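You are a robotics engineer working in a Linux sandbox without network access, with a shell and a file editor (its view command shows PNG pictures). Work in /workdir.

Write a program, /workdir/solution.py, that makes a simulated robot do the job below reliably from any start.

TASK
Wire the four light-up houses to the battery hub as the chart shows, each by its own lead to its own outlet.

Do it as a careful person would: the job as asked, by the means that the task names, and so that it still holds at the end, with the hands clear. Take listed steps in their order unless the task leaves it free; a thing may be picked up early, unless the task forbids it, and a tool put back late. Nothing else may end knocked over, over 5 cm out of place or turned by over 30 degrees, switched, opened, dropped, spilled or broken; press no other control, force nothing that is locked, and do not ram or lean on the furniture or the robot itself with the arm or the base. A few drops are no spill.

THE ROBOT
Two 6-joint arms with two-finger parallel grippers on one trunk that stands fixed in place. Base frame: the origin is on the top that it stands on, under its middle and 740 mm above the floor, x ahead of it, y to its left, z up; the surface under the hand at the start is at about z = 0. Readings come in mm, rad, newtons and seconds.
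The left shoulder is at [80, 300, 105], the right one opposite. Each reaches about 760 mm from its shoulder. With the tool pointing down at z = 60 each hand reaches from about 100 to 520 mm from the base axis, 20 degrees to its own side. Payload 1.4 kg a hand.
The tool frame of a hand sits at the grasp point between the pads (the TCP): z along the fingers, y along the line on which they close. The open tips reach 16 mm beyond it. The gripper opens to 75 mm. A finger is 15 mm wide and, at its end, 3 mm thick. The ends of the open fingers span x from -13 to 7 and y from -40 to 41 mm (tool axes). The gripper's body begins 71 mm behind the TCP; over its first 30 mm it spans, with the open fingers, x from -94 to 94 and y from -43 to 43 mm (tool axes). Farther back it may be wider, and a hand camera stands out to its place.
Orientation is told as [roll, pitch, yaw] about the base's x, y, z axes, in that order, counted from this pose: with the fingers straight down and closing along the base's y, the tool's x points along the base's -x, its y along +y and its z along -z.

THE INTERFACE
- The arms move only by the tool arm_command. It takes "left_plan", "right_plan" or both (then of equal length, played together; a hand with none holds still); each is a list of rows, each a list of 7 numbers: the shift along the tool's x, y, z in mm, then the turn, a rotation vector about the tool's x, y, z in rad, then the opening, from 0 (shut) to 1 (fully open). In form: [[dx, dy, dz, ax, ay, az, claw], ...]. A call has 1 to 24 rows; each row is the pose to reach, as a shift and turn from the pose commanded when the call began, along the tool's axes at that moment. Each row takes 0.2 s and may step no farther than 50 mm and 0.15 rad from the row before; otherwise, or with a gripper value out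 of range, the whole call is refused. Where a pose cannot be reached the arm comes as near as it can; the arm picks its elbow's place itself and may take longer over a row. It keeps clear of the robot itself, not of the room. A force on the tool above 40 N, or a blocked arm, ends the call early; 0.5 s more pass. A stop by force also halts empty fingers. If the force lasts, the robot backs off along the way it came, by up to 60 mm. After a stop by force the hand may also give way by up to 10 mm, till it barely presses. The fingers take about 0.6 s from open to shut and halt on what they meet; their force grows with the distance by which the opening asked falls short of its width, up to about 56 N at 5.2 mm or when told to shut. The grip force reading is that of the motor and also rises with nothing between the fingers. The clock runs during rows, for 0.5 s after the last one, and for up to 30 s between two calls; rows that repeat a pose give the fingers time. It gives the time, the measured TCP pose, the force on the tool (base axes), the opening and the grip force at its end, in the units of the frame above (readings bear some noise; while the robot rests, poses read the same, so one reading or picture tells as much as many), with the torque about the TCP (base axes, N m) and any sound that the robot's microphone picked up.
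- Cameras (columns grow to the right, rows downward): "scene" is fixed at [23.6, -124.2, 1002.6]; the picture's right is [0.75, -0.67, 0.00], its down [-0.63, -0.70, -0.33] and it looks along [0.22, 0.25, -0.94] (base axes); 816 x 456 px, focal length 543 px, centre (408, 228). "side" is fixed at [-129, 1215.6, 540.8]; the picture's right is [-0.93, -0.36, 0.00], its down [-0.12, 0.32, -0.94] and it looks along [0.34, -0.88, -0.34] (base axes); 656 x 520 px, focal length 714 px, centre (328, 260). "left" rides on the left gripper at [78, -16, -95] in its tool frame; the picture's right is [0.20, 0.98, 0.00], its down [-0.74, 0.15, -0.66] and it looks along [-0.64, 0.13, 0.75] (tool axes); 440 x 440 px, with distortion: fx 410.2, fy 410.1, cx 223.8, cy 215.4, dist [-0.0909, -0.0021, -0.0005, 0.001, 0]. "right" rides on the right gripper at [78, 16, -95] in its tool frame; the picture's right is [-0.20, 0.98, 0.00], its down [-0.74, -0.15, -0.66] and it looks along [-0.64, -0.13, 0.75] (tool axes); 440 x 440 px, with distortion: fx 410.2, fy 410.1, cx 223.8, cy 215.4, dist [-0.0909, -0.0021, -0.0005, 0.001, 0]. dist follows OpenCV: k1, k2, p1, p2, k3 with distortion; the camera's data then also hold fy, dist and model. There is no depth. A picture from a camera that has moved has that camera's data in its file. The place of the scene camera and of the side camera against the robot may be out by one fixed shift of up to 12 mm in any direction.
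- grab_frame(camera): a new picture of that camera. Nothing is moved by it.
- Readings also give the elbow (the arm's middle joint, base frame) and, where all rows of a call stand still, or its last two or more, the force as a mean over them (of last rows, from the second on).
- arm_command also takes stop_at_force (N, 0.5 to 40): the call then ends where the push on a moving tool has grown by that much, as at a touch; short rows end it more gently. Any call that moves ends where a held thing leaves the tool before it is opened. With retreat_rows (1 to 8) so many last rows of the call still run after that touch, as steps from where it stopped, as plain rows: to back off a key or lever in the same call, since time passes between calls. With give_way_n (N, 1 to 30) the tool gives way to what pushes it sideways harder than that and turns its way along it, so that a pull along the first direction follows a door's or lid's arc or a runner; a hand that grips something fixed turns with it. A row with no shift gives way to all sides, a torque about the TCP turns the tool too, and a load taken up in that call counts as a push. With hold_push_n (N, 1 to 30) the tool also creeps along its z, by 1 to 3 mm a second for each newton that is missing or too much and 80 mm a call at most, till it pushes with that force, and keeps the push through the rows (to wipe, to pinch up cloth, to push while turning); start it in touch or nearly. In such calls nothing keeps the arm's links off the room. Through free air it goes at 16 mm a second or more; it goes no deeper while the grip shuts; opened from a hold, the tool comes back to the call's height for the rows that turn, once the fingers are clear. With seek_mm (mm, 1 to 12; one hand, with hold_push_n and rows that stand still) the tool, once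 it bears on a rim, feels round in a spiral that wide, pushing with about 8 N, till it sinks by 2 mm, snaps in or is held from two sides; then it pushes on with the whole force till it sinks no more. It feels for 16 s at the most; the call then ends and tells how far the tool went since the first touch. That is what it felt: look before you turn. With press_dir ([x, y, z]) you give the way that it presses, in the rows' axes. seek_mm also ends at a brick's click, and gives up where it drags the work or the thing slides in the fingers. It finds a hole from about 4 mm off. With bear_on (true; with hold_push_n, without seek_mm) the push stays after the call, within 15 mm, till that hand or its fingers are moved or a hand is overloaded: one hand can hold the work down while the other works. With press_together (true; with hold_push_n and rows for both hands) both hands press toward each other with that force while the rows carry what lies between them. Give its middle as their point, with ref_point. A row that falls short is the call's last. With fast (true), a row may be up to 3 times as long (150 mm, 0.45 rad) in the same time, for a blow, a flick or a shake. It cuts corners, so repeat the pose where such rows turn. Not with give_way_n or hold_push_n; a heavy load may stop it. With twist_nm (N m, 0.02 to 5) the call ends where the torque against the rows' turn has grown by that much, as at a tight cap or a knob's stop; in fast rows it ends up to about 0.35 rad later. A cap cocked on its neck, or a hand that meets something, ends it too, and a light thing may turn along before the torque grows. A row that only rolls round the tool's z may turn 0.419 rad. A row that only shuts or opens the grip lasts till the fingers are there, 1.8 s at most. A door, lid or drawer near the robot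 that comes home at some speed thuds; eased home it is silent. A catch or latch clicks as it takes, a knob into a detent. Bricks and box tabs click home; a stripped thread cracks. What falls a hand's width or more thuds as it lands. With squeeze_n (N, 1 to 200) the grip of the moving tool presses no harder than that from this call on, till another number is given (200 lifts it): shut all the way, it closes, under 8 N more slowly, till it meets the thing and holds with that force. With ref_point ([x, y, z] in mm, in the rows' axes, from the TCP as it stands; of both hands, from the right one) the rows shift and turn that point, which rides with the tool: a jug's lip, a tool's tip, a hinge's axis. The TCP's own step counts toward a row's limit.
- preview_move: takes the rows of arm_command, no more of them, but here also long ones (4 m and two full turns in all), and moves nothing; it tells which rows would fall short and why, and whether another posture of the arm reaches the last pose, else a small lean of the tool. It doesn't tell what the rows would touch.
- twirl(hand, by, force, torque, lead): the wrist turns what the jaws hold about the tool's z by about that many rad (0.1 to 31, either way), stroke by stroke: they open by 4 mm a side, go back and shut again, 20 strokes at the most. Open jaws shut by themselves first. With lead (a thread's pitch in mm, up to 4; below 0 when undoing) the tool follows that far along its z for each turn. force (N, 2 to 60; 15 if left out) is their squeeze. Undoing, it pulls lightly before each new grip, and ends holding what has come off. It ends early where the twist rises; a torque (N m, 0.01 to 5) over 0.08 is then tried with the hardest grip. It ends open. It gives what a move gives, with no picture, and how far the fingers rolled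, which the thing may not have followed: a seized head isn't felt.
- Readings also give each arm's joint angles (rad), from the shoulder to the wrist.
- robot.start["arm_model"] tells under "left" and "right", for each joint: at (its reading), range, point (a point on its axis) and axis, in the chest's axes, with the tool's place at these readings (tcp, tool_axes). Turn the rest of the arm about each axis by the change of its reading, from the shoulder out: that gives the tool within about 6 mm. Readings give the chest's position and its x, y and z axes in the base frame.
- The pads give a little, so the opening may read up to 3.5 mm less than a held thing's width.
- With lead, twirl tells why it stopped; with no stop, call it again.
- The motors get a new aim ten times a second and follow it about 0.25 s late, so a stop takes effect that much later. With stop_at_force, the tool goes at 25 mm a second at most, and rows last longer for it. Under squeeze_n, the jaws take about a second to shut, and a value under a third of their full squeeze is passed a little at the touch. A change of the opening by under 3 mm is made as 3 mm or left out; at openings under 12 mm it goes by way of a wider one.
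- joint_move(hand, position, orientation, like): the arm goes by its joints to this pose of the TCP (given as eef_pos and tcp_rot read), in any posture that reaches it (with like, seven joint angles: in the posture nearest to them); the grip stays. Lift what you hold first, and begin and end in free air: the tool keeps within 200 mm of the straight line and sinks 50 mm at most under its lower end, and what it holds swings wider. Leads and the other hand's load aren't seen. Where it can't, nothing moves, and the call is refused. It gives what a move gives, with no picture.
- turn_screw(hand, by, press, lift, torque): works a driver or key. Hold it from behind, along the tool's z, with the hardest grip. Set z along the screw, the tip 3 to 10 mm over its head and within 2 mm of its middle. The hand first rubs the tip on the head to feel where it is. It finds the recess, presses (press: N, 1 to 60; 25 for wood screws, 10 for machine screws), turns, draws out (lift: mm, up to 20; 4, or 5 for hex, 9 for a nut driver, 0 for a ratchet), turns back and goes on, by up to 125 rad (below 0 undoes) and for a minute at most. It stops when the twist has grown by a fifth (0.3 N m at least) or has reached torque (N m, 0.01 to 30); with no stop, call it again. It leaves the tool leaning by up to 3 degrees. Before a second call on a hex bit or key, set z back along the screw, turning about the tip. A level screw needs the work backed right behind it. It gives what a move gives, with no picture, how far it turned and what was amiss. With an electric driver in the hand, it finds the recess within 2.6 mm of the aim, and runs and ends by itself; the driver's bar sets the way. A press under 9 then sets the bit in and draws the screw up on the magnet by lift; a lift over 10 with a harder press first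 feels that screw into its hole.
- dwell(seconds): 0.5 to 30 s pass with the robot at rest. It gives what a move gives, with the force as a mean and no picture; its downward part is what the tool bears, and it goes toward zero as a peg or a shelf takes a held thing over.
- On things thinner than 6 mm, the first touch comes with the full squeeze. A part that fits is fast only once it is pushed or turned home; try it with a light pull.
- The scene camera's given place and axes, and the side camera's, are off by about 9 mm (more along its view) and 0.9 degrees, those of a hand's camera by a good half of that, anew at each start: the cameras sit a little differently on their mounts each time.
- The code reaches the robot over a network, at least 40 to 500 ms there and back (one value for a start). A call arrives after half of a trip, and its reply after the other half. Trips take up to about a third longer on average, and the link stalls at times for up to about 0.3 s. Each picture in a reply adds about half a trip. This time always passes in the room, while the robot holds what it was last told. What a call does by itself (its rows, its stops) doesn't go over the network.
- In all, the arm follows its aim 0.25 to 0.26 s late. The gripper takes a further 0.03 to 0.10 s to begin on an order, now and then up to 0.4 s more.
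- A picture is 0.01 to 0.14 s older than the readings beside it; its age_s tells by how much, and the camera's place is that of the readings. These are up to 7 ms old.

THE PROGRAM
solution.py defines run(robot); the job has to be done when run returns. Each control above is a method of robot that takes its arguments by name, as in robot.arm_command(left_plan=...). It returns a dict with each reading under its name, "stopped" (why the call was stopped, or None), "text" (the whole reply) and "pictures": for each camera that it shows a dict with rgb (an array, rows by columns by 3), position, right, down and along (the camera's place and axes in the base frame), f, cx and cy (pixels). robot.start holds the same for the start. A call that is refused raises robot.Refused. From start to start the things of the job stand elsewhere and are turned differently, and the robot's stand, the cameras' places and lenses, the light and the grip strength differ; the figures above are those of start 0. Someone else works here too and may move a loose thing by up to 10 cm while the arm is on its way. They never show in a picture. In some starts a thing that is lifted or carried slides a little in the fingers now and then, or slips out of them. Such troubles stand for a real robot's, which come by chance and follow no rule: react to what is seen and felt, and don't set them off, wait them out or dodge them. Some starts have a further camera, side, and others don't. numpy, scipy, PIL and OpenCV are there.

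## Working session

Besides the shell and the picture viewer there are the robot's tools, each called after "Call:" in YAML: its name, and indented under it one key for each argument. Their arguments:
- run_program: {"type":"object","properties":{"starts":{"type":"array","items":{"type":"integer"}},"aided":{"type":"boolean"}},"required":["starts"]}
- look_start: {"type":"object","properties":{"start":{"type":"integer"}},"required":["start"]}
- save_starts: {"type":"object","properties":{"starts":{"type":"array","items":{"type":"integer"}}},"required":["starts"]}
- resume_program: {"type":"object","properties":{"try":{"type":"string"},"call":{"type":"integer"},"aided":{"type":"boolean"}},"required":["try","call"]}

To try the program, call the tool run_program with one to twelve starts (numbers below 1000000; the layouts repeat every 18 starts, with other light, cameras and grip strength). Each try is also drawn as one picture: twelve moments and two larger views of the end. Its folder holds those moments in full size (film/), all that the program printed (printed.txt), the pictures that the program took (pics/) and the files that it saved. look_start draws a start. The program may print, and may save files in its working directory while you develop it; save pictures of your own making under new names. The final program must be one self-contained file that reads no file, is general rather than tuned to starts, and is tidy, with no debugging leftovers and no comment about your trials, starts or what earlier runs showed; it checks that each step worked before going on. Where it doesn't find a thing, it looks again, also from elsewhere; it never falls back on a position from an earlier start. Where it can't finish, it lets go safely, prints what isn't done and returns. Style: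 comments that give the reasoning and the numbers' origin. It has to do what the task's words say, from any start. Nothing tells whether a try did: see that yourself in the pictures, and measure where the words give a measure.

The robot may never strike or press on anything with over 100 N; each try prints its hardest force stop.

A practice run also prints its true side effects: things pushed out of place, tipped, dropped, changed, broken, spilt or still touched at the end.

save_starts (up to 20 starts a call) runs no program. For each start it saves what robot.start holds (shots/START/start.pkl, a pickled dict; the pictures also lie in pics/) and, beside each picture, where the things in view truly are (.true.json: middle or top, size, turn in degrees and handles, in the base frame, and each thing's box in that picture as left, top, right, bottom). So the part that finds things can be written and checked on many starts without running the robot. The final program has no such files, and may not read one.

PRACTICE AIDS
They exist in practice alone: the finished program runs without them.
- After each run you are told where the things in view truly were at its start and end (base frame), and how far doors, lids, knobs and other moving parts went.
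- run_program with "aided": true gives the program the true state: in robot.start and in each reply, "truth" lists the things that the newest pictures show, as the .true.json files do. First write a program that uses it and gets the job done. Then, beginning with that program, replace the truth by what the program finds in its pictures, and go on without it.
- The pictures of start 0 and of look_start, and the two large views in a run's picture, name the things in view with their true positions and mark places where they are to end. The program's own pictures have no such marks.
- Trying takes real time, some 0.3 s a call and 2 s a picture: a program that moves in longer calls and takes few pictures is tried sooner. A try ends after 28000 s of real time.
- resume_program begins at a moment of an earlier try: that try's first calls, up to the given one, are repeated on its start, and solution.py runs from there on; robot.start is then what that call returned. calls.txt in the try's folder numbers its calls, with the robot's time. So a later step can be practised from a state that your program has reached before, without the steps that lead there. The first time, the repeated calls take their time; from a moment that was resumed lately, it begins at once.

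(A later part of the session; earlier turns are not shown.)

```bash
cd /workdir && cat parts/c_shapes.py parts/d_find.py
```

```text
# ---------------------------------------------------------------- the things' shapes
# All sizes were measured in hand-camera pictures, scaled by the plug's 15 mm.

def box(low, high):
    return np.array(list(itertools.product(*zip(low, high))), float)


def circle(centre, radius, count=16):
    """Round the x axis, anticlockwise as seen from -x."""
    angle = np.arange(count) * 2 * np.pi / count
    return np.c_[np.zeros(count), -np.cos(angle), np.sin(angle)] * radius + centre


def rounded_box(half, radius):
    ways = np.array([w for w in itertools.product(range(4), repeat=3) if max(w) == 3], float)
    ways /= np.linalg.norm(ways, axis=1, keepdims=True)
    return np.vstack([signs * (np.array(half) - radius + radius * ways) for signs in box([-1] * 3, [1] * 3)])


# A plug's frame lies in the middle of its body, x along the pin.
PLUG_HALF, PLUG_FRONT, PIN_TIP = 7.5, 14.0, 23.0
CORD_LENGTH = 470.0
# How far the pin is in. Its detent is met at 3 mm and gives way at 5.6 at the latest.
PIN_LENGTH, PIN_ENTERED, PIN_HOME = PIN_TIP - PLUG_FRONT, 1.8, 7.3
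PLUG_BODY = rounded_box((PLUG_FRONT, PLUG_HALF, PLUG_HALF), 3.1)
PLUG_PIN = np.vstack([circle(X * PLUG_FRONT, 2.6), circle(X * (PIN_TIP - 1.3), 2.6), circle(X * (PIN_TIP - 0.3), 2)])
PLUG_BOOT = np.vstack([circle(-X * PLUG_FRONT, 4.0), circle(-X * 23, 2.7)])
BODY, BOOT, PIN = range(3)


def plug_shape(colour, edge=leaving):
    def shape(view, pose):
        boot, normal = silhouette(view, pose, PLUG_BOOT, 2, [PLUG_BODY])
        flank = boot[:, 0] > -22.5      # the cord goes on from the boot's end
        return [(*silhouette(view, pose, PLUG_BODY, 2.5, [PLUG_BOOT, PLUG_PIN]), edge(colour)),
                (boot[flank], normal[flank], edge(colour)),
                (*silhouette(view, pose, PLUG_PIN, 1.5, [PLUG_BODY]), contrast)]
    return shape


def seated_shape(colour):
    """A plug in its socket; a plinth or the hub lies behind most of its outline."""
    def shape(view, pose):
        boot, normal = silhouette(view, pose, PLUG_BOOT, 2, [PLUG_BODY])
        flank = boot[:, 0] > -22.5
        return [(*silhouette(view, pose, PLUG_BODY, 2, [PLUG_BOOT]), bounding(colour)),
                (boot[flank], normal[flank], bounding(colour))]
    return shape


def held_shape(colour, tool):
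    """The outline of a plug's body between the fingers, but for what the finger
    on the camera's side hides."""
    def shape(view, pose):
        finger = min((tool.at(tip) for tip in finger_parts(14)[:2]), key=lambda tip: norm(tip[0] - view.pose.p))
        return [(*silhouette(view, pose, PLUG_BODY, 1.5, [PLUG_BOOT, pose.inv().at(finger)]), bounding(colour))]
    return shape


def finger_parts(width):
    """Both fingers in the tool's frame, each as a tip and a root: flat on the
    camera's side, wedge-shaped ahead and outside."""
    knee = [(7, 1, -11), (7, 7.6, -11), (-28.4, 0.8, -11), (-28.4, 3, -11)]
    tip = [(7, -0.1, 16), (7, 2.9, 16), (-2.8, -0.1, 16), (-10.7, 0.1, 10.8)]
    root = [(7, 22.8, -47.4), (1.8, 27.8, -54.7), (1.8, 2.7, -54.7), (-60, 1.7, -50), (-60, 8, -50)]
    return [(np.array(part + knee) + Y * width / 2) * [1, side, 1] for part in (tip, root) for side in (-1, 1)]


FINGER_RAILS = box((-50, -100, -80), (8, 100, -66))


def strung(corners, gap=9):
    """Points along a line through these corners."""
    corners = np.array(corners, float)
    return np.vstack([np.linspace(a, b, int(norm(b - a) / gap) + 2) for a, b in zip(corners, corners[1:])])


def hand_points(mount, width):
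    """Points on the edges of a hand, in its tool frame: the fingers with the
    beak that stands out ahead of them, the body, the wrist and the camera."""
    finger = strung([(-10, 5, -11), (-45, 28, -55), (-94, 28, -55), (-94, 0, -52), (-70, 8, -44), (-47, 5, -33),
                     (-10.7, 1, 10.8), (-2.8, 0, 16), (7, 2.9, 16), (7, 7.6, -11), (7, 22.8, -47), (2, 28, -55),
                     (-45, 28, -55)]) + Y * width / 2
    body = strung([(8, 0, -71), (8, 43, -71), (-94, 43, -71), (-94, 0, -71), (-80, 35, -130), (-140, 35, -130),
                   (-140, 35, -200), (-90, 45, -270), (-10, 45, -270), (-12, 35, -85)], 15)
    camera = np.vstack([mount.at(box((-13, -13, -26), (13, 13, 0))), strung([mount.p - 12 * Z, (-12, 0, -110)], 15)])
    return np.vstack([finger, finger * [1, -1, 1], body, body * [1, -1, 1], camera])


def finger_shape(width):
    parts = finger_parts(width)

    def shape(view, pose):
        groups = []
        for k, part in enumerate(parts):
            points, normal = silhouette(view, pose, part, 2, [parts[(k + 2) % 4]])
            groups.append((points[points[:, 2] > -32], -normal[points[:, 2] > -32], darker))
        return groups
    return shape


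# The digits printed on the hub and the chart, 100 high: x, y of their outlines.
DIGITS = {
    1: [[36, 0, 36, 15, 13, 15, 13, 100, -5, 100, -30, 84, -30, 68, -6, 83, -6, 15, -31, 15, -31, 0]],
    2: [[35, 0, 35, 16, -12, 16, -4, 26, 23, 50, 31, 63, 33, 71, 32, 82, 29, 89, 21, 96, 9, 101, -10, 101,
         -21, 96, -29, 89, -35, 73, -14, 72, -10, 82, 0, 86, 10, 82, 13, 71, 7, 60, -19, 36, -31, 22,
         -35, 14, -35, 0]],
    3: [[29, 9, 35, 23, 34, 34, 27, 46, 11, 51, 23, 56, 30, 64, 33, 75, 30, 86, 24, 94, 13, 100, -6, 101,
         -18, 98, -30, 89, -35, 74, -15, 73, -12, 81, -5, 85, 3, 85, 9, 82, 12, 74, 11, 67, 5, 60, -11, 59,
         -11, 43, 1, 42, 10, 39, 14, 33, 14, 25, 9, 17, 0, 15, -12, 18, -17, 29, -37, 27, -35, 19, -29, 8,
         -15, 0, 5, -1, 23, 4]],
    4: [[26, 20, 40, 20, 40, 35, 26, 35, 26, 100, 4, 100, -38, 35, -38, 20, 7, 20, 7, 0, 26, 0],
        [7, 35, -22, 35, 8, 82]],
}


def digit_outlines(digit, foot, up):
    """A digit that stands on foot and reads from -x; up is as long as it is high."""
    outlines = [np.reshape(outline, (-1, 2)) / 100 for outline in DIGITS[digit]]
    return [foot - np.outer(o[:, 0], Y * norm(up)) + np.outer(o[:, 1], up) for o in outlines]


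def digit_edges(digit, foot, up):
    return [s for o in digit_outlines(digit, foot, up) for s in loop(o, np.cross(-Y, up) / norm(up))]


# The frames of the hub and the houses lie on the table under the middle of the
# face with the sockets; x points into that face.
SOCKET_Z, FIXTURE_TOP = 32.0, 50.0
OUTLET_GAP, HUB_HALF, HUB_DEPTH = 40.0, 84.0, 68.0
PLINTH_HALF, PLINTH_DEPTH = 42.0, 84.0
FRONT_X, FRONT_HALF, EAVES_Z, RIDGE_Z = 49.8, 35.0, 112.0, 147.0


def outlet(number):
    return np.array([0, (2.5 - number) * OUTLET_GAP, SOCKET_Z])


HUB_LINES = [
    Lines([s for n in DIGITS for s in digit_edges(n, outlet(n) + [0, 0.3, -28.4], Z * 13.6)]),
    Lines([s for n in DIGITS for s in digit_edges(n, outlet(n) + [4.3, 0.1, 18], X * 28.9)], gap=3),
    Lines([s for n in DIGITS for s in loop(circle(outlet(n), 3.55, 24), -X)], thin_line)]


def hub_shape(view, pose):
    """The small digits, the large ones on top and the outlets' rings."""
    return [lines(view, pose) for lines in HUB_LINES]


def on_front(*corners):
    return [(FRONT_X, y, z) for y, z in corners]


PLINTH = box((0, -PLINTH_HALF, 1.5), (PLINTH_DEPTH, PLINTH_HALF, FIXTURE_TOP - 0.15))
HOUSE_LINES = [
    Lines(loop(circle(Z * SOCKET_Z, 3.3, 24)[::-1], -X), gap=0.8),
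    Lines([(*on_front((-FRONT_HALF, 49.85), (FRONT_HALF, 49.85)), Z)], gap=2.5),
    Lines(loop(on_front((-7.7, 50), (7.7, 50), (7.7, 83.1), (-7.7, 83.1)), -X)[1:]
          + loop(on_front((7.4, 102), (-7.4, 102), (-7.4, 116.6), (7.4, 116.6)), -X), gap=2.5)]


def house_shape(view, pose):
    """The socket, the foot of the house's front, its door and window, and the plinth."""
    points, normal = silhouette(view, pose, PLINTH, 4)
    near = points[:, 0] < 30     # farther back, neighbours and the chart lie behind it
    return [lines(view, pose) for lines in HOUSE_LINES] + [(points[near], normal[near], darker)]


# The chart's frame lies in its lowest number's square, x into the card, z up
# along it. The card leans back by 0.5 rad, about 210 mm behind the hub's face.
CHART_ROWS = np.outer(np.arange(4), Z * 50.0)
# The fields of a row: their middle's y and z, and their half sizes.
CHART_SQUARE, CHART_BAR = (0, 0, 24.8, 19.8), (107.1, -11.8, 73.9, 6.3)
CHART_NAME, CHART_ICON = (280, 0, 65, 19), (369, -7, 13, 12.5)


def patch(centre, y, z, half_y, half_z, count=2):
    """A grid of points over an upright rectangle."""
    return np.array([(0, y + a * half_y, z + b * half_z) for a in np.linspace(-1, 1, count)
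                     for b in np.linspace(-1, 1, count)]) + centre


CHART_LINES = [Lines([s for row in CHART_ROWS for s in loop(patch(row, *field)[[0, 2, 3, 1]], -X)], gap=gap)
               for field, gap in ((CHART_SQUARE, 4), (CHART_BAR, 10))]
CHART_DIGITS = {n: Lines(digit_edges(n, Z * -16.3, Z * 33)) for n in DIGITS}


def chart_shape(view, pose):
    """The dark squares with the outlets' numbers and the bars in the leads' colours."""
    return [lines(view, pose) for lines in CHART_LINES]

# ---------------------------------------------------------------- finding things

COLOURS = ("red", "yellow", "blue", "white")


def find_camera(picture, mount, width):
    """Where a hand's camera truly sits on the tool, from the fingers' outline.
    It may be 20 mm off along its view and 15 mm (44 px) across."""
    view, stated, shape = View(picture), mount.inv(), finger_shape(width)
    view.pose = Pose()
    tries = []
    for depth in range(-24, 25, 4):
        pose = stated.moved(stated.p / norm(stated.p) * depth)
        score, shift = slide(view, shape, pose, 48)
        tries.append((score, pose.moved(np.r_[shift, 0] / view.scale(pose.p))))
    tries.sort(key=lambda t: -t[0])
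    doubt = spread_of([4, 4, 8, 0.007, 0.007, 0.007])
    best = max((fit_shape(view, shape, stated, doubt, (8, 6, 4, 3, 2, 2), pose) for _, pose in tries[:3]),
               key=lambda fit: fit.support)
    return best.pose.inv() if best.support > 0.65 else None


def search(view, shape, guesses, turns=(-0.07, 0, 0.07)):
    """Fits of a shape from guesses that may be 50 px off across the view, a
    tenth along it, and turned; one for each place, the best first."""
    tries = []
    for guess, nearer, turn in itertools.product(guesses, (-0.07, 0, 0.07), turns):
        pose = Pose(guess.p + nearer * (view.pose.p - guess.p), rot(Z * turn) @ guess.R)
        score, shift = slide(view, shape, pose, 50)
        tries.append((score, pose.moved(view.pose.R[:, :2] @ shift / view.scale(pose.p))))
    fits, begun = [], []
    for score, pose in sorted(tries, key=lambda t: -t[0]):
        spot = view.project(pose.p)
        if score > 0.15 and len(begun) < 9 and sum(norm(spot - other) < 25 for other in begun) < 3:
            begun.append(spot)
            fits.append(fit_shape(view, shape, pose, spread_of([20, 20, 20, 0.06, 0.06, 0.1]), (10, 8, 6, 4, 3, 2, 2)))
    fits.sort(key=lambda fit: -fit.support * min(fit.count, 150))
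    return [fit for k, fit in enumerate(fits) if all(norm(fit.pose.p - f.pose.p) > 50 for f in fits[:k])]


def plug_score(view, colour, pose, shifts):
    """For each shift in pixels, how well the colour fills a plug at this pose:
    1 if it lies all inside the outline and along the cord, and nowhere round."""
    like, step = view.likeness(colour), 1.5 * view.scale(pose.p)
    groups = plug_shape(colour)(view, pose)
    points, normal = (np.concatenate([g[k] for g in groups[:PIN]]) for k in (0, 1))
    uv = view.project(pose.at(points))
    ends = view.project(pose.at(np.outer([-20, -24, -28, -32, 20, 24, 28, 32], X)))
    inside = np.vstack([uv - step * normal, np.repeat(ends[:4], 2, axis=0)]) + shifts[:, None]
    outside = np.vstack([uv + step * normal, np.repeat(ends[4:], 2, axis=0)]) + shifts[:, None]
    seen = sample(view.free, inside) * sample(view.free, outside)
    # What is hidden counts as a poor match.
    return (seen * (sample(like, inside) - sample(like, outside)) + 0.25 * (1 - seen)).mean(axis=1)


def cord_end(view, colour, pose):
    """From -1 to 1: how much more of the colour shows behind a plug at this pose,
    where its boot and cord belong, than ahead of it."""
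    along = np.r_[-31:-16:2.0, 17:32:2.0]
    uv = view.project(pose.at(np.outer(along, X)))
    body = cv2.convexHull(view.project(pose.at(PLUG_BODY)).astype(np.float32))
    seen = np.array([cv2.pointPolygonTest(body, tuple(p), True) < -2 for p in uv.tolist()])
    if colour != "white":       # the nearer of pin and boot shows against the body too
        seen |= (abs(along) < PIN_TIP) & (along * pose.inv().at(view.pose.p)[0] > 0)
    like = sample(view.likeness(colour), uv)
    return float(np.mean(seen * sample(view.free, uv) * np.sign(along) * (1 - 2 * like)))


def find_plugs(view, colour):
    """The plugs of this colour that lie on the table, as fits."""
    mask = (view.likeness(colour) * view.free > 0.5).astype(np.uint8)
    thick = cv2.GaussianBlur(cv2.distanceTransform(cv2.morphologyEx(mask, cv2.MORPH_CLOSE, np.ones((3, 3))),
                                                   cv2.DIST_L2, 5), (0, 0), 1.5)
    rows, cols = np.nonzero((thick >= cv2.dilate(thick, np.ones((7, 7)))) & (thick > 3))
    grid = np.array(list(itertools.product(range(-6, 7, 2), repeat=2)), float)
    fits, tried = [], []
    for k in np.argsort(-thick[rows, cols]):
        uv = np.array([cols[k], rows[k]], float)
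        place = view.on_level(uv, PLUG_HALF)
        scale = view.scale(place)
        # A cord is 1.8 mm thick from its middle, a plug 7.5 to 11.
        if (scale < 0.9 or not 3.5 < thick[rows[k], cols[k]] / scale < 14 or place[0] > 560
                or any(norm(place - other) < 12 for other in tried)):
            continue
        tried.append(place)
        tries = []
        for heading in np.arange(24) * np.pi / 12:
            scores = plug_score(view, colour, level(place, heading), grid * scale)
            tries.append((scores.max(), level(view.on_level(uv + grid[scores.argmax()] * scale, PLUG_HALF), heading)))
        tries.sort(key=lambda t: -t[0])
        if tries[0][0] < 0.35:
            continue
        best = max((fit_rolled(view, colour, pose) for _, pose in tries[:4]), key=lambda fit: fit.rating)
        # The body is alike at both ends, so weigh the plug against its reverse.
        pair = [fit_plug(view, colour, best.pose @ level((0, 0, 0), turn)) for turn in (0, np.pi)]
        merits = [fit.rating + 0.3 * cord_end(view, colour, fit.pose) for fit in pair]
        best = pair[np.argmax(merits)]
        best.reverse, best.sureness = pair[np.argmin(merits)].pose, min(np.ptp(merits), 0.25)
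        if best.rating > 0.5 and all(norm(best.pose.p - f.pose.p) > 12 for f in fits):
            fits.append(best)
    return fits


def fit_rolled(view, colour, guess, roll=0.0):
    """A plug that lies on the table, or on a cord, about at this pose and rolled so far."""
    scale = view.scale(guess.p)
    reach = max(3, round(2.5 * scale))
    flat, rolled = level([*guess.p[:2], PLUG_HALF + 3 * roll], guess.heading), Pose(R=rot(X * roll))
    doubt = spread_of([12, 12, 4, 0.05 + 0.25 * roll, 0.05, 0.2], flat.R)
    fit = fit_shape(view, plug_shape(colour), flat @ rolled, doubt, (reach, reach, 3, 2, 2), guess @ rolled)
    if scale > 2:       # from close by, glossy faces show their true edges beyond the colour
        fit = fit_shape(view, plug_shape(colour, bounding), flat @ rolled, doubt, (3, 2, 2), fit.pose)
    fit.rating = (fit.support + plug_score(view, colour, fit.pose, np.zeros((1, 2)))[0]) / 2
    return fit


def fit_plug(view, colour, guess):
    """Mostly a plug lies flat, but its cord's twist may hold it up on an edge. The
    pads will roll it square, so the roll is left out of its pose."""
    fit = fit_rolled(view, colour, guess)
    if 0.35 < fit.rating < 0.9:
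        edgewise = fit_rolled(view, colour, level(guess.p, guess.heading), np.pi / 4)
        if edgewise.rating > max(0.8, fit.rating + 0.08):
            edgewise.pose = level(edgewise.pose.p, edgewise.pose.heading)
            return edgewise
    return fit


def crossings(view, colour, pose):
    """The places along a plug at which other leads' cords lie across its body."""
    def shown(y):
        uv = view.project(pose.at(along[:, None] * X + [0, y, PLUG_HALF + 1.5]))
        like = sum(sample(view.likeness(c), uv) for c in COLOURS if c != colour) * sample(view.free, uv)
        return along[(like > 0.6) & (abs(along) < PLUG_FRONT + abs(y))]

    along = np.arange(-24, 25, 1.0)
    over = shown(0)
    if len(over) < 2:       # a cord is 3.6 mm thick
        return along[:0]
    # Beside the plug, cords that lie farther off on the table show too.
    return np.r_[over, [x for y in (-10, 10) for x in shown(y) if abs(over - x).min() < 10]]


def own_lead_near(view, colour, pose):
    """Does more of its own lead lie across a plug's front half, or close by? The pin would scoop that up."""
    beside = view.hiding([pose.at(part) for part in (PLUG_BODY, PLUG_BOOT, PLUG_PIN)], round(1.6 * view.scale(pose.p))).free
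    grid = np.array(list(itertools.product(range(-4, 33), range(-12, 13), [0])))
    return (sample(view.strands(colour) * beside, view.project(pose.at(grid))) > 0.7).sum() > 10      # mm2


def hanging_cords(view, colour, plug):
    """The other leads whose cords hang on the held plug. Such a cord hides the plug or
    the fingers' ends, while the cords on the table are hidden by them."""
    stub = np.vstack([circle(-X * 22, 2.2), circle(-X * 33, 2.2)])
    fingers = [view.tool.at(part) for part in finger_parts(14)]
    parts = [plug.at(part) for part in (PLUG_BODY, PLUG_BOOT, stub)] + fingers[:2]
    covered = cv2.erode(view.whole.free - view.whole.hiding(parts, 0).free, np.ones((5, 5)))
    beside = view.whole.hiding([np.vstack(parts + fingers)], 4).free

    def hangs(other):
        mask = cv2.morphologyEx(np.uint8(view.strands(other) > 0.7), cv2.MORPH_OPEN, np.ones((6, 6)))
        if other == "white":        # gloss looks white too, but does not run on beside the hand
            count, pieces = cv2.connectedComponents(mask)
            mask = np.isin(pieces, [k for k in range(1, count) if beside[pieces == k].sum() > 100])
        return (mask * covered).sum() > 50      # a cord is 12 px thick there; less may show past the outline

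    return {other for other in COLOURS if other != colour and hangs(other)}


CORD_Z, CORD_STEP = 3.0, 6.0


def on_cord(view, colour, pose, reach, swing):
    """The pose on a cord, x along it, that lies within reach mm beside this one and
    is turned by swing at most; and how plainly the cord shows there, from 0 to 1."""
    aside, turn = (v.ravel() for v in np.meshgrid(np.arange(-reach, reach + 0.1, 0.8), np.arange(-swing, swing + 0.01, 0.1)))
    # Rows of probes along a cord that is 3.6 mm thick: three on it, two beside it.
    probes = np.arange(-7.5, 8, 1.5)[:, None] + 1j * np.array([0, -1.2, 1.2, -4.5, 4.5])
    probes = 1j * aside[:, None, None] + np.exp(1j * turn)[:, None, None] * probes
    uv = view.project(pose.at(np.stack([probes.real, probes.imag, 0 * probes.real], axis=-1)))
    scores = sample(view.strands(colour) * view.free, uv).mean(axis=1) @ [0.4, 0.3, 0.3, -0.4, -0.4]
    best = (scores - 0.02 * abs(aside) - 0.3 * abs(turn) * (swing < 3)).argmax()
    return pose @ level(Y * aside[best], turn[best]), float(scores[best])


def trace_cord(view, colour, start, swing=0.6):
    """Poses along a cord from this one on, and whether it goes on out of sight.
    Where it hangs in the air, they lie where it shows against the table."""
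    here, ahead = view.on_level(view.project(start.at([0 * X, X])), CORD_Z)
    pose, score = on_cord(view, colour, level(here, np.arctan2(*(ahead - here)[1::-1])), 12, swing)
    path, gap = [], 0
    # Other cords may hide it for some steps.
    while gap < 5 and len(path) < CORD_LENGTH / CORD_STEP:
        gap = 0 if score > 0.3 else gap + 1
        path.append(pose)
        pose = pose @ Pose(X * CORD_STEP)
        if view.scale(pose.p) < 1 or not view.sees(pose.at(box((0, -3, 0), (7, 3, 0)))).all():
            return path[:len(path) - gap], True
        found, score = on_cord(view, colour, pose, 2.4 + 0.8 * gap, 0.6)
        pose = found if score > 0.3 else pose
    return path[:len(path) - gap], False
```

```bash
cd /workdir && cat parts/e_arm.py
```

```text
# ---------------------------------------------------------------- the arms

class Trouble(Exception):
    """A step did not work; it may be tried again."""


def hand_pose(p, heading, tilt):
    """The fingers point down and, by tilt, ahead; the camera is behind them."""
    return Pose(p, rot(Z * heading) @ rot(-Y * tilt) @ TOOL_DOWN)


class Kinematics:
    """The six real joints of an arm (the model's third is a dummy)."""
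    USED = [0, 1, 3, 4, 5, 6]

    def __init__(self, start, side):
        model = start["arm_model"][side]
        chest = Pose(start["chest position"], Rotation.from_matrix(np.array(start["chest axes"]).T).as_matrix())
        self.home, self.range = (np.array(model[k])[self.USED] for k in ("at", "range"))
        self.points = chest.at(np.array(model["point"])[self.USED])
        self.axes = np.array(model["axis"])[self.USED] @ chest.R.T
        self.axes /= np.linalg.norm(self.axes, axis=1, keepdims=True)
        self.tool = chest @ Pose(model["tcp"], Rotation.from_matrix(np.array(model["tool_axes"]).T).as_matrix())
        self.base = self.points[0] * [1, 1, 0]
        self.range[0, 1] = 1.42     # swung farther inward, the arm meets the pole between the bases

    def corrected(self, errors):
        """The arm as it truly is, if its joints read short by the first six errors
        and it stands shifted by the last three."""
        true = copy.copy(self)
        true.home, true.points, true.tool = self.home - errors[:6], self.points + errors[6:], self.tool.moved(errors[6:])
        return true

    def bearing(self, point):
        return float(np.arctan2(point[1] - self.base[1], point[0] - self.base[0]))

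    def forward(self, q):
        """The tool's pose and its Jacobian."""
        link, points, axes = Pose(), [], []
        for point, axis, angle in zip(self.points, self.axes, q - self.home):
            points.append(link.at(point))
            axes.append(link.R @ axis)
            turn = rot(axis * angle)
            link = link @ Pose(point - turn @ point, turn)
        tool = link @ self.tool
        return tool, np.vstack([np.cross(axes, tool.p - np.array(points)).T, np.array(axes).T])

    def solve(self, goal, q=None):
        """Joint angles for a pose, and how far (rad) they keep from the joints'
        ends and from a stretched elbow; below 0 if it is out of reach."""
        if q is None:
            q = self.home.copy()
            q[0] += (self.bearing(goal.p) - self.bearing(self.tool.p)) * self.axes[0, 2]
            q[5] += wrap(np.arctan2(-goal.R[0, 1], goal.R[1, 1]) - self.bearing(goal.p)) * self.axes[5, 2]
        for _ in range(16):
            tool, jacobian = self.forward(q)
            miss = np.r_[(goal.p - tool.p) / 200, rotvec(goal.R @ tool.R.T)]
            if abs(miss).max() < 5e-5:
                # The elbow is straight at 0.24 rad.
                return q, min((q - self.range[:, 0]).min(), (self.range[:, 1] - q).min(), q[2] - 0.45)
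            jacobian[:3] /= 200
            step = np.linalg.solve(jacobian.T @ jacobian + 2e-4 * np.eye(6), jacobian.T @ miss)
            q = q + step * min(1, 0.4 / (abs(step).max() + 1e-9))
        return q, -1.0

    def route(self, start, q, goal, speed):
        """Joint angles row by row, easing in and out. The TCP goes straight; the
        hand turns as its joints would, so never through the roll's dead sector."""
        end, room = self.solve(goal, q if norm(rotvec(goal.R @ start.R.T)) < 0.5 else None)
        if room < 0.02:
            raise Trouble("a pose is out of reach")
        # A radian counts as the 250 mm from the wrist to the fingertips.
        length = max(norm(goal.p - start.p), 250 * abs(end - q).max())
        count = int(np.ceil(max(1.5 * length / (0.2 * speed), 0.55 * length ** 0.5, 1)))
        route = [q]
        for share in (1 - np.cos(np.pi * np.arange(1, count + 1) / count)) / 2:
            between = q + share * (end - q)
            step, room = self.solve(Pose(start.toward(goal, share).p, self.forward(between)[0].R), between)
            if room < 0 and share > 0.2:
                raise Trouble("the way is out of reach")
            route.append(step if room >= 0 else between)
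        return np.array(route)


class Arm:
    """Moves one arm. Its joints are springs with dry friction: each stops short
    of its aim, so the aim is led by that slack. Rows count from the pose last
    commanded, which a stop changes untold; so that pose is learnt from where the
    joints come to rest."""
    # Measured by turning each joint to and fro, and by pressing on a plinth.
    SAG = np.array([0, -2, -2.4, -0.8, 0.6, 0.2]) / 1000
    SLACK = np.array([7.1, 15.7, 19, 15.2, 15.3, 14.4]) / 1000
    SCATTER = 0.0035
    STIFFNESS = np.array([80, 80, 80, 10, 10, 10]) * 1000.0     # N mm / rad

    def __init__(self, robot, side):
        self.robot, self.side = robot, side
        self.told = self.kin = Kinematics(robot.start, side)        # as it reads, and as it truly is
        self.take(robot.start)
        self.aim = self.read            # the pose last commanded
        self.doubt = self.SLACK ** 2    # the variance of its joint angles
        self.opening = 75.0             # the opening last commanded
        self.give = 14                  # how far a cord may hold the hand off its goal
        self.mount = self.read.inv() @ camera_pose(robot.start["pictures"][side])
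        self.eye = find_camera(robot.start["pictures"][side], self.mount, self.width)

    @property
    def pose(self):
        return self.kin.forward(self.q)[0]

    def find_camera(self):
        self.eye = find_camera(self.robot.grab_frame(camera=self.side)["pictures"][self.side], self.mount, self.width)

    def take(self, reading):
        place, turn, joints, self.width = (reading[f"{self.side}_{name}"] for name in
                                           ("eef_pos", "tcp_rot", "joint angles", "grip_width"))
        self.read = Pose(place, Rotation.from_euler("xyz", turn).as_matrix() @ TOOL_DOWN)
        self.q = self.told.solve(self.read, np.array(joints)[self.told.USED])[0]

    def send(self, aims, **options):
        """One call. Gives why it ended early, if it did."""
        steps = [self.aim.inv() @ aim for aim in aims]
        plan = [[float(v) for v in (*s.p, *rotvec(s.R), self.opening / 75)] for s in steps]
        try:
            reading = self.robot.arm_command(**{f"{self.side}_plan": plan}, **options)
        except self.robot.Refused as refusal:
            raise Trouble(f"a move was refused: {refusal}") from None
        self.take(reading)
        self.aim = aims[-1]
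        short = next((reading[k] for k in reading if k.startswith(f"{self.side} hand")), None)
        if reading["stopped"] or short:
            self.aim, self.doubt = self.read, (2 * self.SLACK) ** 2
        return reading["stopped"], short

    def play(self, aims, opening=None, **options):
        """Sends these aims as rows, with more between where a step is too long."""
        def steps(a, b):
            count = int(max(norm(b.p - a.p) / 48, norm(rotvec(b.R @ a.R.T)) / 0.14)) + 1
            return [a.toward(b, (k + 1) / count) for k in range(count)]

        self.opening = self.opening if opening is None else opening
        rows = [row for a, b in zip([self.aim] + aims, aims) for row in steps(a, b)]
        for first in range(0, len(rows), 24):
            before = self.aim
            stopped, short = self.send(rows[first:first + 24], **options)
            if short:       # at the edge of what the robot allows, the next small move would fall short too
                self.send(steps(self.aim, before)[:1] * 3)
            if stopped or short:
                raise Trouble(f"the {self.side} arm was held up: {stopped or short}")

    def fingers(self, opening, **options):
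        self.play([self.aim] * 5, opening, **options)

    def slack(self, q):
        """The shoulder's friction grows with its load, as the arm leans out."""
        return self.SLACK + [0, 0.019 * (q[1] + 0.08), 0, 0, 0, 0]

    def lead(self, q, turn):
        """How far ahead to aim each joint for this turn; a joint that is to stay
        is aimed at the middle of its slack, where it does not creep."""
        return self.SAG + np.sign(turn) * (abs(turn) > 0.0008) * self.slack(q) * (0.87 + 0.15 * ramp(abs(turn), 0, 0.02))

    def move(self, goal, speed=200, opening=None, learn=True):
        route = self.kin.route(self.pose, self.q, goal, speed)
        turns = [route[min(k + 2, len(route) - 1)] - route[max(k - 3, 0)] for k in range(1, len(route))]
        if norm(route[-1] - route[0]) < 0.15:
            turns = [route[-1] - route[0]] * len(turns)
        low, high = self.kin.range.T
        aims = [np.clip(q + self.lead(q, turn), low + 0.01, high - 0.01) for q, turn in zip(route[1:], turns)]
        self.play([self.told.forward(q)[0] for q in aims + aims[-1:]], opening)
        if learn:
            # A Kalman step for each joint; one that was to stay may rest anywhere in its slack.
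            noise = np.where(abs(turns[-1]) > 0.0008, self.SCATTER, 0.6 * self.slack(self.q)) ** 2
            self.doubt = self.doubt + (self.SCATTER / 3) ** 2
            gain = self.doubt / (self.doubt + noise)
            self.aim = self.told.forward(aims[-1] + gain * (self.q + self.lead(self.q, turns[-1]) - aims[-1]))[0]
            self.doubt = (1 - gain) * self.doubt

    def carry(self, goal):
        """Goes in short legs, since a cord may have been caught with the plug: the wrist
        then gives by 6 mm a newton, while a free hand arrives within 5 mm."""
        stops = [self.pose]
        for q in self.kin.route(self.pose, self.q, goal, 50):
            pose = self.kin.forward(q)[0]
            if norm(pose.p - stops[-1].p) > 45 and norm(goal.p - pose.p) > 15 and self.kin.solve(pose, q)[1] > 0.03:
                stops.append(pose)
        for last, stop in zip(stops, stops[1:] + [goal]):
            self.move(stop, learn=False)
            log("    leg", round(norm(self.pose.p - stop.p), 1), when=norm(self.pose.p - stop.p) > 5)
            if norm(self.pose.p - stop.p) > self.give:
                self.move(last, learn=False)
                raise Trouble(f"a cord holds the {self.side} hand back")

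    def shift(self, by, speed, learn=True):
        """Moves the hand by so much; where that would stretch the arm too far, it draws in as well."""
        inward = -rot(Z * self.kin.bearing(self.pose.p))[:, 0]
        goals = [self.pose.moved(by + inward * far) for far in (0, 10, 20, 35, 60)]
        self.move(next((goal for goal in goals if self.kin.solve(goal, self.q)[1] > 0.03), goals[0]), speed, learn=learn)

    def bent(self, goal, force, point, since):
        """The aim at which the soft joints, coming from the angles since, put the
        hand at the goal and press with this force at this point."""
        q = self.kin.solve(goal, self.q)[0]
        load = self.kin.forward(q)[1].T @ np.r_[force, np.cross(point - goal.p, force)]
        return self.told.forward(q + load / self.STIFFNESS + self.lead(q, q - since))[0]

    def look(self):
        """A picture from this hand; it also tells where the hand has crept to."""
        picture = self.robot.grab_frame(camera=self.side)["pictures"][self.side]
        self.read = camera_pose(picture) @ self.mount.inv()
        self.q = self.told.solve(self.read, self.q)[0]
        tool = self.pose
        whole = View(picture, tool @ self.eye)
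        view = whole.hiding([tool.at(part) for part in finger_parts(self.width) + [FINGER_RAILS]], 2)
        view.arm, view.q, view.tool, view.whole = self, self.q, tool, whole
        return view

    def place(self, view):
        """Moves one of its views to where it is now thought to have been taken."""
        view.tool = self.kin.forward(view.q)[0]
        view.pose = view.whole.pose = view.tool @ self.eye


class Calibration:
    """The joints read off by fixed angles and each arm by a fixed shift, which adds
    up to centimetres. Least squares finds these errors and the fixtures' places
    together: a fixture stands level, and in one place from wherever it is seen."""
    ARM_DOUBT = [0.02] * 3 + [0.06] * 3 + [9] * 3
    # What such errors leave unexplained in a sighting: the links' flex, the camera's mount.
    NOISE = spread_of([1.5] * 3 + [0.008] * 3)

    def __init__(self, arms):
        self.arms, self.fixtures, self.sightings = arms, [], []
        self.state = np.zeros(18)       # nine errors an arm, then x, y and heading of each fixture

    def learn(self, view, fixture, fit):
        if fixture not in self.fixtures:
            self.fixtures.append(fixture)
            self.state = np.r_[self.state, fit.pose.p[:2], fit.pose.heading]
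        self.sightings.append((view.arm, view.q, fixture, view.tool.inv() @ fit.pose, np.linalg.inv(fit.spread + self.NOISE)))
        prior = np.r_[np.tile(self.ARM_DOUBT, 2) ** -2.0, np.zeros(len(self.state) - 18)]
        self.apply()
        for _ in range(4):
            info, pull = np.diag(prior), -prior * self.state
            for arm, q, fixture, relative, weight in self.sightings:
                tool, jacobian = arm.kin.forward(q)
                seen = tool @ relative
                miss = np.r_[fixture.pose.p - seen.p, rotvec(fixture.pose.R @ seen.R.T)]
                a, f = 9 * self.arms.index(arm), 18 + 3 * self.fixtures.index(fixture)
                gain = np.zeros((6, len(self.state)))
                gain[:, a:a + 6] = jacobian
                gain[:3, a:a + 9] += np.c_[np.cross(jacobian[3:].T, seen.p - tool.p).T, np.eye(3)]
                gain[[0, 1, 5], [f, f + 1, f + 2]] = -1
                weighted = gain.T @ weight / (1 + miss @ weight @ miss / 20)       # wild sightings count little
                info, pull = info + weighted @ gain, pull + weighted @ miss
            self.state = self.state + np.linalg.solve(info, pull)
            self.apply()

    def apply(self):
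        for arm, errors in zip(self.arms, self.state[:18].reshape(2, 9)):
            arm.kin = arm.told.corrected(errors)
        for fixture, (x, y, heading) in zip(self.fixtures, self.state[18:].reshape(-1, 3)):
            fixture.pose = level([x, y, 0], heading)
```

```bash
cd /workdir && cat parts/f_room.py
```

```text
# ---------------------------------------------------------------- what is known of the table

class Fixture:
    """The hub or a house."""

    def __init__(self, shape):
        self.shape, self.pose, self.weight = shape, None, 0
        self.front = np.zeros((0, 3))       # colours seen on a house's front

    def blocks(self):
        if self.shape is hub_shape:
            return [(self.pose, (0, -HUB_HALF, 0), (HUB_DEPTH, HUB_HALF, FIXTURE_TOP))]
        return [(self.pose, (0, -PLINTH_HALF, 0), (PLINTH_DEPTH, PLINTH_HALF, FIXTURE_TOP)),
                (self.pose, (FRONT_X, -FRONT_HALF, 0), (PLINTH_DEPTH, FRONT_HALF, EAVES_Z)),
                (self.pose, (FRONT_X, -FRONT_HALF / 2, 0), (PLINTH_DEPTH, FRONT_HALF / 2, RIDGE_Z))]


class Socket:
    def __init__(self, name, fixture, place, colour):
        self.name, self.fixture, self.colour = name, fixture, colour
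        self.home = Pose(place - X * PLUG_FRONT)        # a seated plug, in the fixture's frame
        self.filled = False     # a plug sticks in it
        self.depth = 0.0        # how far its pin is in
        self.checked = False    # seen so since the hands last moved a lead
        self.pushes = 0

    @property
    def shallow(self):
        """The last look, from above, is good to 0.5 mm: what it finds drawn out a little is pushed once more."""
        return self.filled and self.depth < (PIN_LENGTH - 0.9 if self.checked and self.pushes < 2 else PIN_HOME)

    @property
    def seat(self):
        return self.fixture.pose @ self.home


class Plug:
    """A plug that lies loose; sureness tells how clearly its two ends were told apart."""

    def __init__(self, colour, pose, sureness=0.2):
        self.colour, self.pose, self.sureness = colour, pose, sureness
        self.covered = False        # by its own lead

    def update(self, fit):
        if self.pose.R[:, 0] @ fit.pose.R[:, 0] > -0.5:
            self.pose, self.sureness = fit.pose, max(self.sureness, fit.sureness)
        elif fit.sureness >= self.sureness:
            self.pose, self.sureness = fit.pose, fit.sureness
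        else:
            self.pose, self.sureness = fit.reverse, self.sureness - fit.sureness


class Room:
    # The arms' bases, the pole of the scene camera between them, and the bases' feet:
    # the room that preview_move keeps clear round them.
    STAND = [(Pose([60, y, 0]), (-60, -60, 0), (60, 60, 170)) for y in (-300, 300)] + [
        (Pose(), (-60, -50, 0), (45, 50, 900))]
    FEET = [(Pose([60, y, 0]), (-60, -60, 0), (45, 60, 65)) for y in (-245, 245)]

    def __init__(self):
        self.hub, self.houses, self.sockets, self.plugs = None, [], [], []
        self.span = (-np.inf, np.inf)       # the stretch of table, in y, that the job takes up
        self.cells = np.array(list(itertools.product(range(100, 481, 5), range(-800, 801, 5), [3])), float)
        self.cords = {colour: np.zeros(len(self.cells)) for colour in COLOURS}

    @property
    def fixtures(self):
        return self.houses + [self.hub] * (self.hub is not None)

    def open_sockets(self, colour):
        return [s for s in self.sockets if s.colour == colour and not s.filled]

    def anchored(self):
        return {s.colour for s in self.sockets if s.filled}

    def missing(self, colour):
        return len(self.loose(colour)) < len(self.open_sockets(colour))

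    def loose(self, colour):
        return [p for p in self.plugs if p.colour == colour]

    def exposure(self, colours, points):
        """From 0 to 1: how surely one of these leads, once wired, covers these points.
        Its cord springs into a bow before its sockets: half an ellipse, give or take 45 mm."""
        inside = np.full(len(points), -np.inf)
        for colour in colours:
            a, b = (s.seat.at(-X * PIN_TIP) for s in self.sockets if s.colour == colour)
            depth = np.sqrt(max(2 * (CORD_LENGTH / np.pi) ** 2 - norm(b - a) ** 2 / 4, 0))
            angle = np.linspace(0, np.pi, 20)
            bow = (a + b) / 2 + np.outer(np.cos(angle), b - a) / 2 - np.outer(np.sin(angle), X * depth)
            outline = np.float32(np.vstack([bow, a + 99 * X, b + 99 * X])[:, :2])
            inside = np.maximum(inside, [cv2.pointPolygonTest(outline, tuple(p[:2]), True) for p in np.array(points).tolist()])
        return ramp(inside, -65, -25)

    def open_spots(self):
        """A grid of places for a plug in the open, between the row and the robot."""
        spots = self.cells[(self.cells[:, :2] % 20 == 0).all(axis=1)] * [1, 1, 0] + Z * PLUG_HALF
        spots = spots[(abs(self.before_row(spots) - 165) < 90) & (spots[:, 1] > self.span[0] + 70) & (spots[:, 1] < self.span[1] - 70)]
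        for pose, _, _ in self.STAND:
            spots = spots[np.linalg.norm(spots - pose.p, axis=1) > 170]
        return spots

    def crowding(self, colour, points):
        """How much of this lead's cord was last seen round each point: 1 for a cord through it."""
        cord = self.cells[self.cords[colour] > 0.5]
        return np.exp(-(np.linalg.norm(points[:, None] - cord, axis=2) / 25) ** 2).sum(axis=1) / 12

    def parking(self, colour, start, earlier):
        """Free spots to which a plug may be moved from this pose, and what speaks against
        each: the bows of the leads that are wired earlier, the way there, and its cord
        being drawn over other plugs or shoved among the things beyond the row's ends."""
        middle, half, spots = np.mean(self.span), np.ptp(self.span) / 2, self.open_spots()
        for socket in self.sockets:
            if socket.filled and socket.colour == colour:
                spots = spots[np.linalg.norm(spots - socket.seat.p, axis=1) < 0.7 * CORD_LENGTH]
        fold = -start.R[:, 0] * CORD_LENGTH / 2
        cords = np.linspace(spots, start.p + fold, 12)
        costs = (8 * self.exposure(earlier, spots) + np.linalg.norm(spots - start.p, axis=1) / 100
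                 + np.maximum(abs(spots[:, 1] + fold[1] - middle) - half, 0) / 50)
        for other in self.plugs:
            if norm(other.pose.p - start.p) > 10:
                apart = np.linalg.norm(cords - other.pose.p, axis=2)
                costs += 20 * (apart[0] < 45) + (0.4 if other.colour == colour else 1.2) * ramp(apart.min(axis=0), 50, 25)
        return spots, costs

    def lead_order(self, colours):
        """Loose plugs have to make way for each lead's bow. Gives the order with the least of that."""
        wired = [c for c in COLOURS if c not in colours]

        @functools.cache
        def effort(colour, earlier):
            return sum(self.exposure(earlier, [p.pose.p])[0] * (1 + self.parking(colour, p.pose, [*wired, *earlier])[1].min(initial=9))
                       for p in self.loose(colour))

        costs = {order: sum(effort(c, frozenset(order[:k])) for k, c in enumerate(order)) for order in itertools.permutations(colours)}
        log("NOTE orders", [(''.join(c[0] for c in o), round(float(costs[o]), 1)) for o in sorted(costs, key=costs.get)[:4]])
        return list(min(costs, key=costs.get))

    def overhung(self, point, reach):
        return any(s.filled and norm((s.seat.p - point)[:2]) < reach for s in self.sockets)

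    def drop(self, plug):
        self.plugs = [p for p in self.plugs if p is not plug]

    def forget(self, colour):
        self.plugs = [p for p in self.plugs if p.colour != colour]

    def stirred(self):
        """A lead is being moved, and it may drag others along."""
        for socket in self.sockets:
            socket.checked = False
        for plug in self.plugs:
            plug.covered = False

    def before_row(self, points):
        """How far these points lie before the faces with the sockets."""
        faces = np.array(sorted((f.pose.p for f in self.fixtures), key=lambda p: p[1]))
        return np.interp(points[..., 1], faces[:, 1], faces[:, 0]) - points[..., 0]

    def obstacles(self, but=None):
        """A function that gives points' distances from all that a hand must not meet."""
        blocks = self.STAND + self.FEET + [b for f in self.fixtures for b in f.blocks()]
        plugs = [p.pose for p in self.plugs if p is not but] + [s.seat for s in self.sockets if s.filled and s is not but]
        blocks += [(pose, -half, half) for pose in plugs
                   for half in np.array([(PLUG_FRONT, PLUG_HALF, PLUG_HALF), (PIN_TIP, 3, 3)])]
        if np.isfinite(self.span).all():
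            # Other things stand beyond the row's ends, none higher than a house's eaves.
            blocks += [(Pose(Y * self.span[0]), (120, -900, 0), (900, 0, EAVES_Z)),
                       (Pose(Y * self.span[1]), (120, 0, 0), (900, 900, EAVES_Z)),
                       (self.hub.pose, (110, -900, 0), (300, 900, 400))]       # the chart and the wall
        low, high = (np.array([b[k] for b in blocks], float) for k in (1, 2))
        axes = np.array([b[0].R for b in blocks])
        centres = np.array([b[0].at(c) for b, c in zip(blocks, (low + high) / 2)])

        def distances(points):
            out = abs((points - centres[:, None]) @ axes) - (high - low)[:, None] / 2
            return (np.linalg.norm(np.maximum(out, 0), axis=2) + np.minimum(out.max(axis=2), 0)).min(axis=0)
        return distances

    @staticmethod
    def plain(view, points):
        """Would a plug that lay at these points show whole and large enough?"""
        points = np.atleast_2d(points)
        near = (points - view.pose.p) @ view.pose.R[:, 2] < view.f[0] / 1.1
        return near & view.sees(points[:, None] + box((-20, -20, 0), (20, 20, 0))[::2]).all(axis=1) & view.sees(points)

    def note(self, view):
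        """Brings the loose plugs and the cords up to date from a picture, and
        gives the plugs that it shows."""
        shown = []
        depth = (self.cells - view.pose.p) @ view.pose.R[:, 2]
        seen = view.sees(self.cells) & (depth > 50) & (depth < 400) & (self.before_row(self.cells) > 15)
        uv = view.project(self.cells[seen])
        for colour in COLOURS:
            if seen.any():
                self.cords[colour][seen] = sample(cv2.dilate(view.strands(colour), np.ones((5, 5))), uv)
            wanted = len(self.open_sockets(colour)) if self.sockets else 2
            found = [f for f in find_plugs(view, colour) if self.may_be_loose(view, f, colour)] if wanted else []
            found = sorted(found, key=lambda fit: -fit.rating)[:wanted]
            old, new = self.loose(colour), []
            for fit in found:
                plug = min(old, key=lambda p: norm(p.pose.p - fit.pose.p), default=None)
                if plug is not None and norm(plug.pose.p - fit.pose.p) < 20:
                    old.remove(plug)
                    plug.update(fit)
                else:
                    plug = Plug(colour, fit.pose, fit.sureness)
                new.append(plug)
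            shown += new
            # If that makes too many, the one nearest to a newcomer is where that has come from.
            old.sort(key=lambda p: -min([norm(p.pose.p - f.pose.p) for f in found] or [0]))
            new += [p for p in old if not self.plain(view, p.pose.p)[0]]
            self.plugs = [p for p in self.plugs if p.colour != colour] + new[:wanted]
            log("   note", colour, [(f.pose.p.round(), round(np.degrees(f.pose.heading)), round(float(f.rating), 2), f.count) for f in found], when=found)
        return shown

    def may_be_loose(self, view, fit, colour):
        """Whole plugs rate over 0.8, bits of white things up to 0.7. Less will do
        where a plug is known to lie, as a cord may cover some of it."""
        place = fit.pose.p
        known = any(norm(p.pose.p - place) < 10 for p in self.loose(colour))
        return (fit.rating > (0.72 if colour == "white" and not known else 0.6) and fit.count > 30 and self.before_row(place) > 0
                and self.span[0] - 60 < place[1] < self.span[1] + 60
                and not any(norm(view.project(s.seat.p) - view.project(place)) < 10 * view.scale(s.seat.p)
                            for s in self.sockets if s.filled and s.colour == colour))


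# ---------------------------------------------------------------- getting about

class Hands:
    """Both arms; one works while the other waits out of its way."""
    TRAVEL_Z = 85       # a held plug clears the plinths, and has not far to fall

    def __init__(self, robot, room):
        self.room, self.arms = room, [Arm(robot, side) for side in ("left", "right")]
        self.calibration = Calibration(self.arms)
        self.busy = None

    def clearance(self, arm, opening, but=None):
        """A function that gives a pose's clearance; the hand may come to rest turned
        by two degrees about its fingertips."""
        points, distances = hand_points(arm.mount, opening), self.room.obstacles(but)
        doubt = 0.035 * np.linalg.norm(points - Z * 16, axis=1)
        return lambda pose: float((distances(pose.at(points)) - doubt).min())

    def way(self, arm, goal, opening, but=None):
        """The stops on the shortest clear way to a pose, or None."""
        clearance = self.clearance(arm, max(opening, arm.width), but)
        needed = min(8, clearance(arm.pose), clearance(goal)) - 2
        lowest = self.TRAVEL_Z if norm((goal.p - arm.pose.p)[:2]) > 60 else 0

        def by_ways(pose):
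            shifts = {(dx, 0, max(0, z - pose.p[2])) for dx in (0, -70, 70) for z in (lowest, 135, 185)}
            return [pose.moved(shift) for shift in sorted(shifts) if arm.kin.solve(pose.moved(shift))[1] > 0.02] or [pose]

        def clear(stops):
            q = arm.q
            for a, b in zip([arm.pose] + stops, stops):
                try:
                    route = arm.kin.route(a, q, b, 200)
                except Trouble:
                    return False
                q = route[-1]
                if any(clearance(arm.kin.forward(step)[0]) < needed for step in route):
                    return False
            return True

        middle = [[], [hand_pose(arm.kin.base + [270, 0, 150], 0, 0.3)]]
        ways = [[a] * (norm(a.p - arm.pose.p) > 5) + m + [b] * (norm(b.p - goal.p) > 5) + [goal]
                for a, m, b in itertools.product(by_ways(arm.pose), middle, by_ways(goal))]
        ways.sort(key=lambda stops: sum(norm(a.p - b.p) + 10 for a, b in zip([arm.pose] + stops, stops)))
        return next((stops for stops in ways[:60] if clear(stops)), None)

    def travel(self, arm, goal, opening=None, but=None):
        """Takes a hand to a pose, first parking the other."""
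        if self.busy not in (None, arm):
            self.park(self.busy)
        opening = arm.opening if opening is None else opening
        stops = self.way(arm, goal, opening, but)
        if stops is None:
            raise Trouble(f"no clear way for the {arm.side} hand")
        self.busy = arm
        for stop in stops:
            if opening == 0 and arm.width > 5:
                arm.carry(stop)
            else:
                arm.move(stop, opening=opening)
        log("  travel", arm.side, len(stops), "legs to", goal.p.round(), "miss", (arm.pose.p - goal.p).round(1))

    def park(self, arm):
        """High over its own side of the table."""
        out = np.sign(arm.kin.base[1])
        self.travel(arm, hand_pose(arm.kin.base + [190, 170 * out, 200], 0.7 * out, 0.35))
        self.busy = None

    def look_at(self, point, distance=250, tilts=(0.15, 0.3, 0.0, 0.45, -0.2, -0.4), heading=None, turn=0.0, above=0.33,
                opening=75, arms=None):
        """A view with this point above the picture's middle (by that tangent), where
        the fingers don't hide it; along the heading if there is one, else along the arm."""
        options = []
        for arm, (rank, tilt), aside, farther in itertools.product(arms or self.arms, enumerate(tilts), np.arange(-6, 7) / 4, (0, -40, 80)):
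            if heading is None or abs(aside) < 0.8:
                axes = hand_pose(point, turn + aside + (arm.kin.bearing(point) if heading is None else heading), tilt).R
                ray = arm.eye.R @ [0, -above, 1] / np.hypot(above, 1)
                pose = Pose(point - axes @ (arm.eye.p + (distance + farther) * ray), axes)
                cost = 0.4 * rank + abs(aside) * (1 if heading is None else 3) + 1.2 * (arm is not self.busy) + abs(farther) / 10
                options.append((cost, arm, pose))
        clearances, vain = {arm: self.clearance(arm, opening) for arm in self.arms}, 0
        for _, arm, pose in sorted(options, key=lambda option: option[0]):
            if vain < 3 and clearances[arm](pose) > 10 and arm.kin.solve(pose)[1] > 0.05 and self.way(arm, pose, opening):
                try:
                    self.travel(arm, pose, opening)
                    return arm.look()
                except Trouble as trouble:
                    log("SETBACK in look", trouble)
                    vain += 1
        return None
```

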